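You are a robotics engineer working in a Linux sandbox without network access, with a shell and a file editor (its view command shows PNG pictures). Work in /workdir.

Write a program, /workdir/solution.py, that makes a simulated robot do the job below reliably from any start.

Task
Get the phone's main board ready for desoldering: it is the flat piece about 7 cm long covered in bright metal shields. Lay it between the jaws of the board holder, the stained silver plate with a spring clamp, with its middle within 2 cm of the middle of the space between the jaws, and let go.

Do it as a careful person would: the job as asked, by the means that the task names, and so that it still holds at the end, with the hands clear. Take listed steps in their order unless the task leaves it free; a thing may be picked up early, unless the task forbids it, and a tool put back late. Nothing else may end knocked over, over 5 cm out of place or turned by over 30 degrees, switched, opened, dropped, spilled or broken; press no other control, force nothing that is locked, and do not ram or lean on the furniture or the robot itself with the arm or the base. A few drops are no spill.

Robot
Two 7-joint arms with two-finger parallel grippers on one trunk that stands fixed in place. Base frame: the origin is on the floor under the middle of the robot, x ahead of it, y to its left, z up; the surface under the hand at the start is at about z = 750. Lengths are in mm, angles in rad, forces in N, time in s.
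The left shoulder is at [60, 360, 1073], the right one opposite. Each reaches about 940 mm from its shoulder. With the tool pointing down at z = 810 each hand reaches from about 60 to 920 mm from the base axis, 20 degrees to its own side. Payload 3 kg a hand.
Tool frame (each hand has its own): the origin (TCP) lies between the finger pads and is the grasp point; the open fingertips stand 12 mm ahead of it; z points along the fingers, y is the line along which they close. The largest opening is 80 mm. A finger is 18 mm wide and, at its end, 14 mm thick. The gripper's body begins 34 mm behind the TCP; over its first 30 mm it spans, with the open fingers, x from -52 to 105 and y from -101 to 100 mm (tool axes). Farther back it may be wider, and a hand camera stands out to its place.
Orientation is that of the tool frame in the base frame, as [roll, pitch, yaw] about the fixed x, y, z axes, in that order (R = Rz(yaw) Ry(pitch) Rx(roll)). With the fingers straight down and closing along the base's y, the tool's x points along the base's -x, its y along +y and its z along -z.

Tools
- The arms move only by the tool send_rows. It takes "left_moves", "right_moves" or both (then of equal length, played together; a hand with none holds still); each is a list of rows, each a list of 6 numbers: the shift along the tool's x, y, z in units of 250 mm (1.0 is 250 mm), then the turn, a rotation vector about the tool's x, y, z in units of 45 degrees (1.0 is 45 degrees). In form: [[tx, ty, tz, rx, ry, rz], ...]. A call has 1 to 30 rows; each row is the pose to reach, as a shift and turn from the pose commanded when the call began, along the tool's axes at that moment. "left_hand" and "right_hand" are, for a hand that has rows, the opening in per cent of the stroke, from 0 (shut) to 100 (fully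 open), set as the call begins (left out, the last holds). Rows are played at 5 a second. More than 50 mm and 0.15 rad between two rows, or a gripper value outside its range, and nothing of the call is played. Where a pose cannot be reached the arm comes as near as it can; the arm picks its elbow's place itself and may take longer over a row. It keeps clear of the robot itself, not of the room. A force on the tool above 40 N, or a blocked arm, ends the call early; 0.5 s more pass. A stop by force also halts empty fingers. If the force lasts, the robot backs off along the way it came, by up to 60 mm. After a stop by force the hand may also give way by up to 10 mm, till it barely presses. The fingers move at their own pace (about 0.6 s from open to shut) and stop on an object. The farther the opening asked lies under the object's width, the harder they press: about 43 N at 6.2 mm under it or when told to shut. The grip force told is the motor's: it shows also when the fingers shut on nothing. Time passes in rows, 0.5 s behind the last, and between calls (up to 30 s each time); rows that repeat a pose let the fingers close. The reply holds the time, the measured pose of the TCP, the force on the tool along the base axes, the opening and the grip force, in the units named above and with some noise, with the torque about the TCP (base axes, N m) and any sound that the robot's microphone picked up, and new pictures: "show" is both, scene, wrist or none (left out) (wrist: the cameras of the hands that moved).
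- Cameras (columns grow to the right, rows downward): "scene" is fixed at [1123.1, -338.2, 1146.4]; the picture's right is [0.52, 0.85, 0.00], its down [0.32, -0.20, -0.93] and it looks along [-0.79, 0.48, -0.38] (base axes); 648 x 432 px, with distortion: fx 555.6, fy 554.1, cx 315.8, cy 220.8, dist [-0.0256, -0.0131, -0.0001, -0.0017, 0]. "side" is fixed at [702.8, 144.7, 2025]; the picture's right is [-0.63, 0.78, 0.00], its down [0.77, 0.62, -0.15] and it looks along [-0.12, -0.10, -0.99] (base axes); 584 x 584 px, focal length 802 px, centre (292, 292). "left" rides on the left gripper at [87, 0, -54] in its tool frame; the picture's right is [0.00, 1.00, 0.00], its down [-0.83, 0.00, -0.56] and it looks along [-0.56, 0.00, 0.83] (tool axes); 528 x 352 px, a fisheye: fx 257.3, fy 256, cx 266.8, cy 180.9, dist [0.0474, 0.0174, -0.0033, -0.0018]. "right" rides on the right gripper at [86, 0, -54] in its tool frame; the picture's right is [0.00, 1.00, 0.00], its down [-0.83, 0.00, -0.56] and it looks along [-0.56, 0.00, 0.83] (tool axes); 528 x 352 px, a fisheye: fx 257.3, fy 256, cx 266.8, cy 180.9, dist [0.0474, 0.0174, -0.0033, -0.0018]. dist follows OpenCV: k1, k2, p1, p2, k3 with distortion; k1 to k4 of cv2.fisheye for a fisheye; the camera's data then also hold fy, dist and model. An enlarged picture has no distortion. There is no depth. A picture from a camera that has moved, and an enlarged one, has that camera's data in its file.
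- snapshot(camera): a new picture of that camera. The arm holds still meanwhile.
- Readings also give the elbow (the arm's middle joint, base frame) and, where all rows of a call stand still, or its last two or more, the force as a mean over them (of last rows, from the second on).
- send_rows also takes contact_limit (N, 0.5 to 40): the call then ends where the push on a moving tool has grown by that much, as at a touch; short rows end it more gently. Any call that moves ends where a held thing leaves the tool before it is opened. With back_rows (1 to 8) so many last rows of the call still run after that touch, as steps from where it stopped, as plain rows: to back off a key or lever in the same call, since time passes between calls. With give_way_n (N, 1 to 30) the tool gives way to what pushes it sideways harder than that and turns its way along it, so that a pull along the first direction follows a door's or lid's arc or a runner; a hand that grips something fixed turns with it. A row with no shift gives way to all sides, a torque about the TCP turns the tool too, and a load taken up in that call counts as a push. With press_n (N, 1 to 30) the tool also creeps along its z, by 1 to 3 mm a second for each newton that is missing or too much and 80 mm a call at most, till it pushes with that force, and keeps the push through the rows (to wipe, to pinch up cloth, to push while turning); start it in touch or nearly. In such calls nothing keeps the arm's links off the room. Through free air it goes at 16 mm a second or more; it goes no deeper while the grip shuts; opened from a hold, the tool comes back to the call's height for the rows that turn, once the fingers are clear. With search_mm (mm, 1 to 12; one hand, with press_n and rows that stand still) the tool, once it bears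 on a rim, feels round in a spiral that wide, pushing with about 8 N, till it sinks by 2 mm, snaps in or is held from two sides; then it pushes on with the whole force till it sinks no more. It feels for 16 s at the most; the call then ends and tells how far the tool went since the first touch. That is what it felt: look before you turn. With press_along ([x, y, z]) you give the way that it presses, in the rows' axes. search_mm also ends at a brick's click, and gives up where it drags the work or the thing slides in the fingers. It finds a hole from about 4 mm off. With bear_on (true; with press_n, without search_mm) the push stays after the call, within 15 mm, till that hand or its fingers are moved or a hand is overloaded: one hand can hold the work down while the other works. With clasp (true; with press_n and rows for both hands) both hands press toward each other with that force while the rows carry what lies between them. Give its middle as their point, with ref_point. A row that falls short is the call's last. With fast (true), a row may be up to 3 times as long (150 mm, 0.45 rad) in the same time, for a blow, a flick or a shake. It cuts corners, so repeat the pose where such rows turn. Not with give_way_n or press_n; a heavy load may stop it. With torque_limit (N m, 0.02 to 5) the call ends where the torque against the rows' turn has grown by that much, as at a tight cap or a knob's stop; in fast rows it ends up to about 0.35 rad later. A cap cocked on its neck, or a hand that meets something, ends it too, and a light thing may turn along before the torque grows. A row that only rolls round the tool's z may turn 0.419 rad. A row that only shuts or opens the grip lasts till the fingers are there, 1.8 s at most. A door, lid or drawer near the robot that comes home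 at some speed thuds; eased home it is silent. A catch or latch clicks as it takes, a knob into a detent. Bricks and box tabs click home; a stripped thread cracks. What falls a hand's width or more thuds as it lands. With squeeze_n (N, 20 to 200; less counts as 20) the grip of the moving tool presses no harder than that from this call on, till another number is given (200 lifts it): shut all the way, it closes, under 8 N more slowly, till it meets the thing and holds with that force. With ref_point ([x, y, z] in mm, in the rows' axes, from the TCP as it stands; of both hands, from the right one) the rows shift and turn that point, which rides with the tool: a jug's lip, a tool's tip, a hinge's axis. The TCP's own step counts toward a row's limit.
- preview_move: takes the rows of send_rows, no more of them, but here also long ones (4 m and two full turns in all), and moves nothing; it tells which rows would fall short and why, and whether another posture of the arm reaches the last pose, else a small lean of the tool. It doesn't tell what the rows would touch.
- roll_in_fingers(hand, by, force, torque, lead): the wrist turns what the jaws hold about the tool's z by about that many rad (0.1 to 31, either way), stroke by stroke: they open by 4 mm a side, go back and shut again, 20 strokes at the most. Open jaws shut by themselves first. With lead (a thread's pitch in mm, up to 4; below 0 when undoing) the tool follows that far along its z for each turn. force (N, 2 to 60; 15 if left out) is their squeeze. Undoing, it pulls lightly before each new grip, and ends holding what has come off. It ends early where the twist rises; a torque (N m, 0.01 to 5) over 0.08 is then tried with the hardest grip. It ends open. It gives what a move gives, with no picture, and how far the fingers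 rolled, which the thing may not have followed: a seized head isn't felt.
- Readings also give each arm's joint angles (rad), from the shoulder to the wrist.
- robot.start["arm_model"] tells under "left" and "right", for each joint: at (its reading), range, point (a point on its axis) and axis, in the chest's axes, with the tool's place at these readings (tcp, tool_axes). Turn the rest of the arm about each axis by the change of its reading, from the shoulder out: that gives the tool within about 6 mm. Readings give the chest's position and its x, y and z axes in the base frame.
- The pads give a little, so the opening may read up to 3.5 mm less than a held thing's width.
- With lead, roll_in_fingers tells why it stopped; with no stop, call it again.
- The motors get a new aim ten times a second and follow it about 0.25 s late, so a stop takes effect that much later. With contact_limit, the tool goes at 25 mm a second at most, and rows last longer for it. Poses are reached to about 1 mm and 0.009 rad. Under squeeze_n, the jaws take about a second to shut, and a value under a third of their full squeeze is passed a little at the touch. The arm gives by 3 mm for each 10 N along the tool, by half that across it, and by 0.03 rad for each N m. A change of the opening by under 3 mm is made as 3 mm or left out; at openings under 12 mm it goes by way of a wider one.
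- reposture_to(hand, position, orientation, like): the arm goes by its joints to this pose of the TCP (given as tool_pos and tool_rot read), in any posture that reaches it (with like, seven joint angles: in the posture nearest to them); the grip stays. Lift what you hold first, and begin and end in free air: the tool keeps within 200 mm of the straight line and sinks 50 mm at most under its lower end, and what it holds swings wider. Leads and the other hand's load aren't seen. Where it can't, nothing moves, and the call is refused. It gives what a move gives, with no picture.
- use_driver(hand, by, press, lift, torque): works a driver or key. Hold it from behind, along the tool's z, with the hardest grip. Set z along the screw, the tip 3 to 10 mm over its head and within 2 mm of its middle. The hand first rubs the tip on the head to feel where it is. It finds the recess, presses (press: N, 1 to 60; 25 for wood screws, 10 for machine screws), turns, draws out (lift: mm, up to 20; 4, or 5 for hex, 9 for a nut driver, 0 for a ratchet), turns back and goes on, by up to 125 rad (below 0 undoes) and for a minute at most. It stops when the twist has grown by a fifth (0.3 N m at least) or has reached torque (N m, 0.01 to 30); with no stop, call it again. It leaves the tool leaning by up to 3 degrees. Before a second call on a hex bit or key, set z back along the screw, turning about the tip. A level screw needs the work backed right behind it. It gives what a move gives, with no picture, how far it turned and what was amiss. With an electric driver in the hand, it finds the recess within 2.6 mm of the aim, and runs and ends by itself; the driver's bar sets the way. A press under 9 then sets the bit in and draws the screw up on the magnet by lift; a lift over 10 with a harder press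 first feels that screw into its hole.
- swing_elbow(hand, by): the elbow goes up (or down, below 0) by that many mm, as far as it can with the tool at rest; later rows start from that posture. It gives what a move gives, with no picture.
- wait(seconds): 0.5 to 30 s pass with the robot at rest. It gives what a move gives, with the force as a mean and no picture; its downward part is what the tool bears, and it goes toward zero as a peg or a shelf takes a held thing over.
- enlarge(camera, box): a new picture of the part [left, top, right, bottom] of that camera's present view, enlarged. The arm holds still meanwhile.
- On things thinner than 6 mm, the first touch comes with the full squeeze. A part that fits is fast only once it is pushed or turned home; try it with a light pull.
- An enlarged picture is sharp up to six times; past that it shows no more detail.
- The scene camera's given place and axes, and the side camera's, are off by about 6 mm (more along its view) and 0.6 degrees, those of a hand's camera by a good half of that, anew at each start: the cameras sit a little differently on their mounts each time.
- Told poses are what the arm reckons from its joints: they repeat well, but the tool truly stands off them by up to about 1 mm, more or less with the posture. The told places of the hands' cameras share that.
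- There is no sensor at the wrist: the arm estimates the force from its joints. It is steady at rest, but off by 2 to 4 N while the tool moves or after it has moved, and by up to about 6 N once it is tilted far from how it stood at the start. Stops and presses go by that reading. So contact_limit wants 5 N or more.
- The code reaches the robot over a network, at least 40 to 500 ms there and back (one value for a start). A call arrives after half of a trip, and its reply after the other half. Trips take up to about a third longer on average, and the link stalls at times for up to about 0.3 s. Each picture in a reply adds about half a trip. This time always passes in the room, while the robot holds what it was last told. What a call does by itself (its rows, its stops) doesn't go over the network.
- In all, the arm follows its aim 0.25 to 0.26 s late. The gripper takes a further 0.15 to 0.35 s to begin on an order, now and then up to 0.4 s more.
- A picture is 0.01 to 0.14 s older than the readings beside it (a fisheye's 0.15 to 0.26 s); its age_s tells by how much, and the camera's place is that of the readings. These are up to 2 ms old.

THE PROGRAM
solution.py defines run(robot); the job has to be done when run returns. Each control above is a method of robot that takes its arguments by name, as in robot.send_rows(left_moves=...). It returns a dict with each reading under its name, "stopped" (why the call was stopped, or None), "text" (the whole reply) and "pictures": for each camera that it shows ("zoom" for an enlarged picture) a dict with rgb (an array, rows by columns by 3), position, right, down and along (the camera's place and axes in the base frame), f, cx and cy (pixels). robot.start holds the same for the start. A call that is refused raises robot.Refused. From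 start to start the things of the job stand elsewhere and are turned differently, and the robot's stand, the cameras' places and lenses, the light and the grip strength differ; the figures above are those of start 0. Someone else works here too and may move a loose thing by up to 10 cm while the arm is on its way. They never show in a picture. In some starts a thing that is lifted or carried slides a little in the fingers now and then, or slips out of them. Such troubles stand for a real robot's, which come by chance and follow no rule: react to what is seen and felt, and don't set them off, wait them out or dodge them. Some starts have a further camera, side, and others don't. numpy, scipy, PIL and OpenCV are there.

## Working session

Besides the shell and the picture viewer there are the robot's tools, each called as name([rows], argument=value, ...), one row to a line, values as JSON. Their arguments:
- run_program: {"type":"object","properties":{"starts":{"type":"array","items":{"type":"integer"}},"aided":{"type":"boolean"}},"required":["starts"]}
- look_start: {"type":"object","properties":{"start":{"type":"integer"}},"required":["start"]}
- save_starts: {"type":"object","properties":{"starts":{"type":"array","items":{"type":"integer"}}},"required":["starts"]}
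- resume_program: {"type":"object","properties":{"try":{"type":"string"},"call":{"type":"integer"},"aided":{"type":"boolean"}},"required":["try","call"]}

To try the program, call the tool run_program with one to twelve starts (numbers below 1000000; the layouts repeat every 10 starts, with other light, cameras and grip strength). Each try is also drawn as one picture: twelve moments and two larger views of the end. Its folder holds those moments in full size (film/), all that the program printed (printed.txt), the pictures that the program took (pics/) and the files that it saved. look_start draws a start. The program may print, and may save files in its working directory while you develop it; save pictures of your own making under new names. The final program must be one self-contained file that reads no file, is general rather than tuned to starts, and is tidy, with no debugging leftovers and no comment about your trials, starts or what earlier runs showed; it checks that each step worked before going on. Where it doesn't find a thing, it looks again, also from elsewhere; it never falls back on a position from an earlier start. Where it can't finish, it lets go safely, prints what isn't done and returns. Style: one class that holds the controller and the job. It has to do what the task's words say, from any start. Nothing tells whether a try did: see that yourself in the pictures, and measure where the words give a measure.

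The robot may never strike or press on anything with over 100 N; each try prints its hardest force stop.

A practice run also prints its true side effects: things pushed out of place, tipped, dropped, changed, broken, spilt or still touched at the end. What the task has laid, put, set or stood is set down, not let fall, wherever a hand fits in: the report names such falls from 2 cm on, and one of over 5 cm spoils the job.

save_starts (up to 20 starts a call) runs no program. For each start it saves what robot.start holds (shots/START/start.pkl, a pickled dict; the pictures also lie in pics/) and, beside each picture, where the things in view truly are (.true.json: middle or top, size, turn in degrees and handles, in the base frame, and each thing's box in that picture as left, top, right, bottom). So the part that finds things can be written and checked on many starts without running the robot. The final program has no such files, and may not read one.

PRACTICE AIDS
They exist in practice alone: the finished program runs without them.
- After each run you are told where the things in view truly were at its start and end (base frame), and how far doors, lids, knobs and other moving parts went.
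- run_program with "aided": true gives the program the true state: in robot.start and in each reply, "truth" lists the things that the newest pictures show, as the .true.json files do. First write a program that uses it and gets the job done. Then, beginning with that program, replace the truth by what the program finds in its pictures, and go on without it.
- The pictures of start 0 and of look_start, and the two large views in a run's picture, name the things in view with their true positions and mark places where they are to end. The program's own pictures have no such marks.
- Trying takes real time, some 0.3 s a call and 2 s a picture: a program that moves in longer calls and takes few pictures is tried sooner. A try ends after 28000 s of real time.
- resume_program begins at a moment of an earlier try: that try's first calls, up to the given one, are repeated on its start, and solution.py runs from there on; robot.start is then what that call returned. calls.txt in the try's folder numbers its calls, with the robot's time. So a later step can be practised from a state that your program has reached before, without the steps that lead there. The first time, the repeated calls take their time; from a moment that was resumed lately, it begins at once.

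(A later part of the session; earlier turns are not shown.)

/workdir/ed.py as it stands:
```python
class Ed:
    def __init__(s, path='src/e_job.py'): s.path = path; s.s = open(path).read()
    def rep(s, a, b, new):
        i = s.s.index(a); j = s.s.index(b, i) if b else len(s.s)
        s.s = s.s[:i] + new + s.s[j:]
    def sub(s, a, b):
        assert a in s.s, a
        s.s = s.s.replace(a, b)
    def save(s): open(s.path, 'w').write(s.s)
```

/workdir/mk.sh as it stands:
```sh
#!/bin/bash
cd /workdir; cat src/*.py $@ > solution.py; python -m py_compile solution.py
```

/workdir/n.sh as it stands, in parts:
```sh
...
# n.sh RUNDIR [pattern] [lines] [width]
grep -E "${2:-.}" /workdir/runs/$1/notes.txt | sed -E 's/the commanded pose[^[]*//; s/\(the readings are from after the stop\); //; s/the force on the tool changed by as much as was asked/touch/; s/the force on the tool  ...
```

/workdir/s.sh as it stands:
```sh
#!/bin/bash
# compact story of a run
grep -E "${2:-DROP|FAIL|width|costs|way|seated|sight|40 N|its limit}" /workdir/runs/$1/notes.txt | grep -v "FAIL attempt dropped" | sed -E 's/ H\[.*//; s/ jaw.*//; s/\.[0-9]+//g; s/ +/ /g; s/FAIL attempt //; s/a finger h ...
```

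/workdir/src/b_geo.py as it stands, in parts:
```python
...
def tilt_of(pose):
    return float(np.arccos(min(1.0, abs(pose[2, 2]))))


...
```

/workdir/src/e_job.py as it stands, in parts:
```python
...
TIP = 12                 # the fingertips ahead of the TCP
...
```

run_program(starts=[9,1,4,18], aided=true)

```text
start 9: the program ran to its end; ended at 360 s after 200 calls; force stops 0; side effects: none; picture: runs/022_start9/film.png
truly, at the start (base frame, mm): phone main board middle [587.0, -168.0, 754.0], turned -90.0 degrees; holder jaws top [543.0, 265.0, 772.0], turned -64.0 degrees; ring light thumbscrew middle [538.0, 407.0, 971.0], turned to -0.0 degrees (shut 0.0, open 360.0); zoom knob middle [522.0, 427.0, 997.0], turned to 0.0 degrees (shut 0.0, open 270.0); microscope head middle [562.0, 450.0, 1048.0], slid to -0.0 (shut -20.0, open 20.0); focus knob middle [661.0, 374.0, 965.0], turned to -0.2 degrees (shut -300.0, open 300.0); soldering iron middle [471.0, 305.0, 764.0], turned 180.0 degrees; solder wick spool middle [511.0, 355.0, 764.0], turned -90.0 degrees; copper wick end middle [550.0, 306.0, 765.0], turned to 0.0 degrees (shut -60.0, open 60.0); holder jaw middle [569.0, 278.0, 771.0], slid to -3.0 (shut -3.0, open 8.0); board holder middle [560.0, 273.0, 769.0], turned -64.0 degrees; solder paste jar middle [566.0, 370.0, 775.0], turned 10.0 degrees; grey chip middle [596.0, 408.0, 761.0], turned -94.0 degrees; green chip middle [608.0, 394.0, 761.0], turned -94.0 degrees; paste jar lid middle [635.0, 369.0, 764.0], turned -90.0 degrees; black screwdriver middle [644.0, 284.0, 768.0], turned -174.0 degrees
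truly, at the end (base frame, mm): phone main board middle [537.0, 279.0, 773.0], turned 116.0 degrees; holder jaws top [540.0, 272.0, 772.0], turned -64.0 degrees; grey screwdriver middle [528.0, 43.0, 761.0], turned 125.0 degrees; flux syringe cap middle [529.0, 10.0, 762.0], turned 118.0 degrees; toothbrush middle [525.0, 117.0, 758.0], turned 129.0 degrees; used wick piece middle [551.0, 86.0, 753.0], turned -90.0 degrees; flux syringe middle [562.0, 28.0, 762.0], turned 118.0 degrees; earpiece speaker middle [554.0, -2.0, 754.0], turned -89.0 degrees; stencil case middle [512.0, -50.0, 754.0], turned -90.0 degrees; plastic pry pick middle [545.0, -50.0, 753.0], turned -90.0 degrees; steel spatula middle [608.0, 107.0, 755.0], turned 128.0 degrees; crumpled tissue middle [600.0, 140.0, 760.0]; charging board middle [627.0, 64.0, 754.0], turned -90.0 degrees; flex cable middle [633.0, 39.0, 755.0], turned -90.0 degrees; alcohol bottle cap middle [697.0, 62.0, 868.0], turned -138.0 degrees; phone battery middle [617.0, -30.0, 760.0], turned -91.0 degrees
truly, parts that move: ring light thumbscrew turns from 0 (shut) to 360 (open) degrees: -0 at the start, -0 to -0 on the way, -0 at the end; zoom knob turns from 0 (shut) to 270 (open) degrees: 0 at the start, 0 to 0 on the way, 0 at the end; microscope head slides from -20 (shut) to 20 (open) mm: -0 at the start, -0 to -0 on the way, -0 at the end; focus knob turns from -300 (shut) to 300 (open) degrees: -0.2 at the start, -0.2 to -0.2 on the way, -0.2 at the end; copper wick end turns from -60 (shut) to 60 (open) degrees: 0 at the start, 0 to 0 on the way, -0 at the end; holder jaw slides from -3 (shut) to 8 (open) mm: -3 at the start, -3 to 0.9 on the way, -0 at the end; plate temperature dial turns from 0 (shut)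 to 270 (open) degrees: 0 at the start, 0 to 0 on the way, 0 at the end; copper wick root turns from -60 (shut) to 60 (open) degrees: 2.2 at the start, 2.2 to 4.3 on the way, 4.3 at the end
The board is clamped between the jaws of the holder.

start 1: the program ran to its end; ended at 452 s after 262 calls; force stops 0; side effects: none; picture: runs/022_start1/film.png
truly, at the start (base frame, mm): phone main board middle [588.0, -278.0, 754.0], turned -90.0 degrees; holder jaws top [543.0, 165.0, 772.0], turned -64.0 degrees; focus knob middle [661.0, 274.0, 965.0], turned to -0.2 degrees (shut -300.0, open 300.0); ring light thumbscrew middle [538.0, 307.0, 971.0], turned to -0.0 degrees (shut 0.0, open 360.0); zoom knob middle [522.0, 327.0, 997.0], turned to 0.0 degrees (shut 0.0, open 270.0); microscope head middle [562.0, 350.0, 1048.0], slid to -0.0 (shut -20.0, open 20.0); ring light switch middle [630.0, 388.0, 1023.0], turned to 44.0 degrees (shut 0.0, open 44.0); stencil case middle [512.0, -150.0, 754.0], turned -90.0 degrees; plastic pry pick middle [545.0, -150.0, 753.0], turned -90.0 degrees; flux syringe cap middle [529.0, -90.0, 762.0], turned 118.0 degrees; holder jaw middle [569.0, 178.0, 771.0], slid to -3.0 (shut -3.0, open 8.0); glue tube cap middle [666.0, 176.0, 776.0], turned 174.0 degrees; earpiece speaker middle [554.0, -102.0, 754.0], turned -89.0 degrees; grey screwdriver middle [528.0, -57.0, 761.0], turned 125.0 degrees; glue tube middle [672.0, 235.0, 772.0], turned 174.0 degrees; black screwdriver middle [644.0, 184.0, 768.0], turned -174.0 degrees
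truly, at the end (base frame, mm): phone main board middle [546.0, 161.0, 773.0], turned -65.0 degrees; holder jaws top [544.0, 166.0, 772.0], turned -64.0 degrees; toothbrush middle [527.0, 13.0, 759.0], turned 129.0 degrees; soldering iron middle [469.0, 205.0, 764.0], turned 178.0 degrees; used wick piece middle [551.0, -14.0, 753.0], turned -90.0 degrees; grey screwdriver middle [528.0, -57.0, 761.0], turned 125.0 degrees; board holder middle [561.0, 174.0, 769.0], turned -64.0 degrees; crumpled tissue middle [600.0, 39.0, 760.0]; holder jaw middle [573.0, 179.0, 771.0], slid to -0.0 (shut -3.0, open 8.0); zoom knob middle [522.0, 327.0, 997.0], turned to 0.0 degrees (shut 0.0, open 270.0); steel spatula middle [608.0, 7.0, 755.0], turned 128.0 degrees; flux syringe cap middle [529.0, -90.0, 762.0], turned 118.0 degrees; flux syringe middle [562.0, -72.0, 762.0], turned 118.0 degrees; copper wick end middle [550.0, 206.0, 765.0], turned to 0.0 degrees (shut -60.0, open 60.0); copper wick middle middle [540.0, 219.0, 764.0], turned to 0.2 degrees (shut -60.0, open 60.0); copper wick root middle [528.0, 231.0, 763.0], turned to 2.8 degrees (shut -60.0, open 60.0)
truly, parts that move: focus knob turns from -300 (shut) to 300 (open) degrees: -0.2 at the start, -0.2 to -0.2 on the way, -0.2 at the end; ring light thumbscrew turns from 0 (shut) to 360 (open) degrees: -0 at the start, -0 to -0 on the way, -0 at the end; zoom knob turns from 0 (shut) to 270 (open) degrees: 0 at the start, 0 to 0 on the way, 0 at the end; microscope head slides from -20 (shut) to 20 (open) mm: -0 at the start, -0 to -0 on the way, -0 at the end; ring light switch turns from 0 (shut) to 44 (open) degrees: 44 at the start, 44 to 44 on the way, 44 at the end; holder jaw slides from -3 (shut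) to 8 (open) mm: -3 at the start, -3 to 2.1 on the way, -0 at the end; tweezers arm turns from 0 (shut) to 3 (open) degrees: -0 at the start, -0 to -0 on the way, -0 at the end; copper wick end turns from -60 (shut) to 60 (open) degrees: 0 at the start, 0 to 0 on the way, 0 at the end
The board is clamped between the jaws of the holder.

start 4: the program ran to its end; ended at 484 s after 284 calls; force stops 0; side effects: none; picture: runs/022_start4/film.png
truly, at the start (base frame, mm): phone main board middle [581.0, -258.0, 754.0], turned -90.0 degrees; holder jaws top [543.0, 215.0, 772.0], turned -64.0 degrees; focus knob middle [661.0, 324.0, 965.0], turned to -0.2 degrees (shut -300.0, open 300.0); glue tube cap middle [666.0, 226.0, 776.0], turned 174.0 degrees; black screwdriver middle [644.0, 234.0, 768.0], turned -174.0 degrees; clear dust cap middle [731.0, 169.0, 771.0], turned -85.0 degrees; remover needle cap middle [706.0, 275.0, 772.0], turned 57.0 degrees; glue remover bottle middle [737.0, 254.0, 772.0], turned 57.0 degrees; glue tube middle [672.0, 285.0, 772.0], turned 174.0 degrees; alcohol bottle cap middle [697.0, 12.0, 868.0], turned -138.0 degrees; iron temperature dial middle [785.0, 156.0, 787.0], turned to 180.0 degrees (shut 0.0, open 270.0); dispensing nozzle middle [750.0, 202.0, 762.0], turned -178.0 degrees; steel pry card middle [696.0, 135.0, 753.0], turned -89.0 degrees; holder jaw middle [569.0, 228.0, 771.0], slid to -3.0 (shut -3.0, open 8.0); charging socket middle [667.0, 117.0, 754.0], turned -90.0 degrees; pry card sleeve middle [736.0, 131.0, 758.0], turned -90.0 degrees
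truly, at the end (base frame, mm): phone main board middle [545.0, 211.0, 773.0], turned -64.0 degrees; holder jaws top [543.0, 215.0, 772.0], turned -64.0 degrees; toothbrush middle [525.0, 68.0, 758.0], turned 129.0 degrees; grey screwdriver middle [528.0, -7.0, 761.0], turned 125.0 degrees; used wick piece middle [552.0, 35.0, 753.0], turned -84.0 degrees; flux syringe cap middle [529.0, -40.0, 762.0], turned 118.0 degrees; flux syringe middle [562.0, -22.0, 762.0], turned 118.0 degrees; crumpled tissue middle [600.0, 94.0, 760.0]; steel spatula middle [608.0, 57.0, 755.0], turned 128.0 degrees; earpiece speaker middle [554.0, -52.0, 754.0], turned -89.0 degrees; stencil case middle [512.0, -100.0, 754.0], turned -90.0 degrees; soldering iron middle [471.0, 255.0, 764.0], turned 180.0 degrees; charging board middle [627.0, 14.0, 754.0], turned -90.0 degrees; board holder middle [560.0, 223.0, 769.0], turned -64.0 degrees; plastic pry pick middle [545.0, -100.0, 753.0], turned -90.0 degrees; green film scrap middle [637.0, 44.0, 753.0], turned -90.0 degrees
truly, parts that move: focus knob turns from -300 (shut) to 300 (open) degrees: -0.2 at the start, -0.2 to -0.2 on the way, -0.2 at the end; iron temperature dial turns from 0 (shut) to 270 (open) degrees: 180 at the start, 180 to 180 on the way, 180 at the end; holder jaw slides from -3 (shut) to 8 (open) mm: -3 at the start, -3 to 1.4 on the way, -0.1 at the end; zoom knob turns from 0 (shut) to 270 (open) degrees: 0 at the start, 0 to 0 on the way, 0 at the end; microscope head slides from -20 (shut) to 20 (open) mm: -0 at the start, -0 to -0 on the way, -0 at the end; tweezers arm turns from 0 (shut) to 3 (open) degrees: -0 at the start, -0 to -0 on the way, -0 at the end; copper wick end turns from -60 (shut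) to 60 (open) degrees: 0 at the start, 0 to 0 on the way, 0 at the end; copper wick root turns from -60 (shut) to 60 (open) degrees: 2.2 at the start, 2.2 to 2.6 on the way, 2.6 at the end
The board is clamped between the jaws of the holder.

start 18: the program ran to its end; ended at 268 s after 150 calls; force stops 0; side effects: none; picture: runs/022_start18/film.png
truly, at the start (base frame, mm): phone main board middle [616.0, -245.0, 754.0], turned -90.0 degrees; holder jaws top [543.0, 215.0, 772.0], turned -64.0 degrees; ring light thumbscrew middle [538.0, 357.0, 971.0], turned to -0.0 degrees (shut 0.0, open 360.0); zoom knob middle [522.0, 377.0, 997.0], turned to 0.0 degrees (shut 0.0, open 270.0); soldering iron middle [471.0, 255.0, 764.0], turned 180.0 degrees; microscope head middle [562.0, 400.0, 1048.0], slid to -0.0 (shut -20.0, open 20.0); copper wick root middle [528.0, 281.0, 763.0], turned to 2.2 degrees (shut -60.0, open 60.0); solder wick spool middle [511.0, 305.0, 764.0], turned -90.0 degrees; board holder middle [560.0, 223.0, 769.0], turned -64.0 degrees; copper wick end middle [550.0, 256.0, 765.0], turned to 0.0 degrees (shut -60.0, open 60.0); holder jaw middle [569.0, 228.0, 771.0], slid to -3.0 (shut -3.0, open 8.0); focus knob middle [661.0, 324.0, 965.0], turned to -0.2 degrees (shut -300.0, open 300.0); stencil case middle [512.0, -100.0, 754.0], turned -90.0 degrees; plastic pry pick middle [545.0, -100.0, 753.0], turned -90.0 degrees; solder paste jar middle [566.0, 320.0, 775.0], turned 10.0 degrees; toothbrush middle [525.0, 67.0, 758.0], turned 129.0 degrees
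truly, at the end (base frame, mm): phone main board middle [546.0, 212.0, 773.0], turned -65.0 degrees; holder jaws top [544.0, 216.0, 772.0], turned -64.0 degrees; toothbrush middle [525.0, 67.0, 758.0], turned 129.0 degrees; grey screwdriver middle [528.0, -7.0, 761.0], turned 125.0 degrees; used wick piece middle [551.0, 36.0, 753.0], turned -90.0 degrees; flux syringe cap middle [529.0, -40.0, 762.0], turned 118.0 degrees; flux syringe middle [562.0, -22.0, 762.0], turned 118.0 degrees; crumpled tissue middle [600.0, 90.0, 760.0]; steel spatula middle [608.0, 57.0, 755.0], turned 128.0 degrees; earpiece speaker middle [554.0, -52.0, 754.0], turned -89.0 degrees; stencil case middle [512.0, -100.0, 754.0], turned -90.0 degrees; zoom knob middle [522.0, 377.0, 997.0], turned to 0.0 degrees (shut 0.0, open 270.0); soldering iron middle [471.0, 255.0, 764.0], turned 180.0 degrees; charging board middle [627.0, 14.0, 754.0], turned -90.0 degrees; board holder middle [561.0, 224.0, 769.0], turned -64.0 degrees; plastic pry pick middle [545.0, -100.0, 753.0], turned -90.0 degrees
truly, parts that move: ring light thumbscrew turns from 0 (shut) to 360 (open) degrees: -0 at the start, -0 to -0 on the way, -0 at the end; zoom knob turns from 0 (shut) to 270 (open) degrees: 0 at the start, 0 to 0 on the way, 0 at the end; microscope head slides from -20 (shut) to 20 (open) mm: -0 at the start, -0 to -0 on the way, -0 at the end; copper wick root turns from -60 (shut) to 60 (open) degrees: 2.2 at the start, 2.2 to 2.2 on the way, 2.2 at the end; copper wick end turns from -60 (shut) to 60 (open) degrees: 0 at the start, 0 to 0 on the way, 0 at the end; holder jaw slides from -3 (shut) to 8 (open) mm: -3 at the start, -3 to 0.8 on the way, -0 at the end; focus knob turns from -300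 (shut) to 300 (open) degrees: -0.2 at the start, -0.2 to -0.2 on the way, -0.2 at the end; tweezers arm turns from 0 (shut) to 3 (open) degrees: -0 at the start, -0 to -0 on the way, -0 at the end
The board is clamped between the jaws of the holder.
```

```bash
cd /workdir && sed -i 's/"${2:-DROP|FAIL|width|costs|way|seated|sight|40 N|its limit}"/"${2:-DROP|FAIL|width|costs| way [0-9]|seated|its limit|left the tool}"/' s.sh && for s in 9 1 4 18; do echo == $s; ./s.sh 022_start$s; done; for s in 9 1 4 18; do grep -E " (lag|both) " runs/022_start$s/notes.txt | tail -7 | sed -E 's/ +/ /g; s/ y-64.0 jaw/ j/; s/\.0\b//g' | grep -v "both \[-[0-9]*\.*[0-9]* [^ ]* [12][0-9]" | cut -c1-130; echo; done
```

```text
== 9

36 the board has moved 
56 [500 -123 753 y14 p0 r-0] way 0 width 38
84 DROP 1 air 
90 seated [-32 -58 -0 y-31 p10 r20] B[539, 198, 766] y-99 t23 [752, 780]
94 [538 198 764 y-5 p11 r20] way 4 width 59
137 [577 -142 753 y139 p-0 r-0] way 0 width 38
162 DROP 2 air 
168 seated [-11 8 7 y-179 p-14 r-0] B[530, 268, 773] y116 t14 [764, 782]
171 [528 267 771 y-153 p-14 r-0] way 0 width 38
192 DROP 3 low 
208 seated [-9 13 6 y168 p-10 r17] B[525, 281, 772] y108 t21 [759, 786]
212 [523 280 770 y-165 p-11 r18] way 4 HIGH 
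223 seated [-9 14 6 y166 p-10 r18] B[525, 281, 772] y106 t21 [759, 785]
229 [523 280 770 y-166 p-10 r18] way 6 HIGH 
240 seated [-9 15 6 y165 p-10 r18] B[525, 282, 772] y105 t21 [759, 785]
246 [523 281 770 y-167 p-10 r17] way 5 HIGH 
257 seated [-9 15 6 y164 p-10 r17] B[525, 282, 772] y104 t20 [759, 785]
262 [523 281 770 y-168 p-10 r17] way 0 HIGH 
273 seated [-9 15 7 y164 p-12 r2] B[525, 282, 773] y101 t13 [764, 782]
277 [523 282 771 y-169 p-12 r3] way 2 width 38
311 [590 -158 753 y140 p-0 r-0] way 0 width 38
355 seated [-0 7 7 y-179 p0 r-0] B[537, 279, 773] y116 t0 [772, 775]
== 1

13 the board has moved 
32 [536 -249 753 y5 p0 r-0] way 0 width 38
58 DROP 1 air 
64 seated [-35 -59 -0 y-37 p13 r15] B[537, 95, 766] y-106 t21 [752, 780]
69 [537 96 764 y-12 p13 r15] way 7 
84 [545 79 757 y-1 p1 r5] way 3 HIGH 
97 [547 79 755 y-0 p-0 r5] way 5 HIGH 
114 [547 79 755 y-1 p0 r5] way 1 HIGH 
126 [547 79 755 y-1 p-0 r5] way 4 width 31 MISS 
154 [538 65 757 y6 p-0 r-13] way 4 width 61
176 STOP row 18 LEFT
176 row 18 LEFT
187 [526 -249 753 y-34 p0 r-0] way 0 width 38
205 STOP row 13 LEFT
205 row 13 LEFT
214 [548 56 760 y-9 p-8 r-5] way 0 HIGH 
228 [548 56 759 y-9 p-9 r-5] way 2 width 38
258 [521 -235 752 y-41 p0 r-0] way 0 width 38
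275 STOP row 6 LEFT
275 row 6 LEFT
285 [538 -179 754 y-41 p2 r-0] way 0 HIGH 
297 [538 -179 754 y-41 p2 r-0] way 2 HIGH 
310 [538 -179 754 y-41 p2 r-0] way 7 
324 row 13 the force on the tool change 
328 [538 -179 754 y-41 p2 r-0] way 4 width 59
344 STOP row 4 LEFT
344 row 4 LEFT
354 [539 -180 754 y-42 p2 r-0] way 6 HIGH 
372 [540 -180 754 y-42 p2 r-0] way 5 width 59
406 [542 -246 753 y-40 p0 r-0] way 0 width 38
448 seated [-0 -4 8 y0 p0 r0] B[546, 161, 773] y-65 t1 [772, 775]
== 4

27 [579 -258 753 y-0 p0 r0] way 0 width 38
41 STOP row 5 LEFT
41 row 5 LEFT
49 [580 -256 753 y-1 p0 r0] way 4 width 61
71 STOP row 4 LEFT
80 [572 -206 753 y-39 p0 r0] way 0 width 38
104 DROP 1 air 
114 [531 144 765 y-12 p13 r16] way 7 
129 the board has moved 
136 [541 119 753 y2 p1 r-0] way 4 width 61
161 STOP row 13 LEFT
161 row 13 LEFT
177 [536 19 760 y9 p-0 r-20] way 5 width 61
210 [580 -199 753 y-39 p0 r0] way 0 width 38
234 DROP 2 air 
239 seated [-10 -3 7 y-0 p14 r-0] B[535, 207, 773] y-65 t14 [764, 782]
242 [532 206 771 y25 p14 r0] way 0 width 38
272 [581 -203 753 y-38 p0 r0] way 0 width 38
295 DROP 3 low 
302 seated [-8 -5 6 y0 p14 r-0] B[538, 207, 773] y-64 t14 [764, 781]
305 [535 205 771 y25 p14 r-0] way 0 width 38
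333 [578 -203 753 y-38 p0 r0] way 0 width 38
351 STOP row 11 LEFT
351 row 11 LEFT
367 [531 58 760 y-48 p12 r-3] way 0 width 38
391 the arm fell short 
399 STOP row 26 LEFT
399 FAIL recover row 26 LEFT
405 [519 53 760 y-137 p-0 r-22] way 4 width 61
439 [573 -207 753 y-39 p0 r0] way 0 width 38
480 seated [-0 -4 7 y0 p0 r-0] B[545, 211, 773] y-64 t0 [772, 775]
== 18

24 [618 -245 752 y0 p0 r-0] way 0 width 38
51 DROP 1 air 
57 seated [-17 -22 6 y-13 p8 r11] B[535, 186, 772] y-80 t15 [762, 782]
60 [537 186 770 y12 p9 r11] way 4 width 59
94 [571 -205 752 y-40 p0 r-0] way 0 width 38
119 DROP 2 air 
124 seated [-13 -4 7 y0 p15 r-0] B[534, 206, 773] y-64 t15 [764, 783]
127 [536 206 772 y26 p14 r-0] way 0 width 38
157 [571 -199 753 y-39 p0 r-0] way 0 width 38
181 DROP 3 low 
188 seated [-9 -4 6 y-0 p14 r-0] B[537, 207, 773] y-65 t14 [764, 782]
191 [540 208 771 y25 p14 r-0] way 0 width 38
221 [570 -199 752 y-39 p0 r-0] way 0 width 38
264 seated [-0 -4 7 y0 p0 r0] B[546, 212, 773] y-65 t1 [772, 775]
186.9 l both [-9.6 7.5 37.5 y-180 p-6.8 r0.3] [21.1 7.5 33.8] 
343.9 l lag [-0.2 0.3 1.4 y-0 p0.1 r-0] B[535, 277, 777] y116 t6 [772, 782] H[557, 280, 769] j -2.5
347 l lag [-0.8 -0.1 1.1 y-0 p0.1 r-0] B[538, 278, 777] y116 t6 [772, 781] H[557, 280, 769] j 0.9
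347 l both [1.2 6.9 10.5 y-179.8 p-5.6 r-0.2] [31.9 7. 7.5] 
350.5 l lag [0.4 0.5 1.1 y-0.1 p0.6 r0.1] B[537, 279, 773] y116 t0 [772, 775] H[557, 280, 769] j -0

436.7 r lag [2.2 -0.6 1.3 y-0.5 p-0.4 r-0.3] B[544, 161, 776] y-65 t5 [772, 780] H[560, 174, 769] j -1.6
440 r lag [1.4 0.3 1.1 y-0.4 p-0.1 r-0.2] B[547, 162, 776] y-65 t5 [772, 780] H[560, 174, 769] j 1.5
440 r both [1.6 -4.2 10 y-0.1 p4.7 r0.1] [32.4 -4.2 7.5] 
443.3 r lag [1.8 -0.4 1.8 y-0.3 p0.4 r-0.3] B[547, 162, 773] y-65 t1 [772, 775] H[560, 174, 769] j 1.7

291.7 r both [-9.4 -5.4 30.9 y-0.2 p7.1 r0.3] [21.2 -5.5 27. ] 
470.2 r lag [-0 0 1.2 y-0.1 p-0.3 r-0.1] B[543, 211, 777] y-65 t6 [772, 781] H[560, 223, 769] j -1.9
471.8 r lag [0.1 0.2 1.4 y0.1 p-0.1 r-0.1] B[547, 212, 776] y-64 t6 [772, 781] H[560, 223, 769] j 1.4
471.8 r both [1.9 -3.9 10.4 y0.1 p5.9 r0] [32.6 -3.9 7.2] 
475.4 r lag [0.5 -0.3 1 y0 p0.2 r0] B[545, 211, 773] y-64 t0 [772, 775] H[560, 223, 769] j 0.2

242.3 r both [-9 -3.9 30.8 y0.1 p7.2 r0.3] [21.7 -3.9 27. ] 
253.1 r lag [-1.2 0.9 1.2 y-0 p0 r0.4] B[544, 211, 777] y-65 t7 [772, 782] H[561, 224, 769] y-65 jaw -2.6
255.9 r lag [-1.3 1.2 1.3 y-0 p0.1 r0.4] B[547, 213, 777] y-65 t7 [772, 782] H[561, 224, 769] y-65 jaw 0.8
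255.9 r both [1.2 -3.4 11.1 y0.2 p7.1 r-0] [31.8 -3.3 7.3] 
260.1 r lag [0 -0 2.1 y0.1 p0.4 r0.2] B[546, 212, 773] y-65 t1 [772, 775] H[561, 224, 769] j -0
```

```bash
cd /workdir && awk '$1>380 && $1<400' runs/022_start4/notes.txt | sed -E 's/the commanded pose[^[]*//; s/ H\[.*//' | cut -c1-170; python - <<'E'
from ed import Ed
e = Ed()
e.sub("abs(self.grip[0, 0]) > 0.95 and abs(self.grip[2, 1]) < 0.12 and abs(x) < 10 and z < 5 - TIP",
      "abs(self.grip[0, 0]) > 0.95 and tilt_of(self.grip) < 0.12 and abs(x) < 10 and z < 5 - TIP")
e.save()
E
./mk.sh dev.py
```

```text
382.1 r grip 0.79 [2.9 -0.3 -9.3 y-179.3 p13.0 r-2.6]  B[529.0, 60.0, 801.0] y-138.0 t13 [792.0, 811.0]
391.6 r STOP the arm fell short [531.1 209.1 809.0 y18.6 p18.5 r-3.7] [2.4, 1.5, 1.7] 38.20 None 
391.6 r FAIL attempt the arm fell short 
399.3 r STOP stopped in row 26 (right hand): the held thing left the tool; [536.6 56.9 810.6 y44.1 p0.0 r-0.1] [0.2, 2.4, 0.0] 1.30 None 
399.3 r FAIL recover stopped in row 26 (right hand): the held thing left the tool 
```

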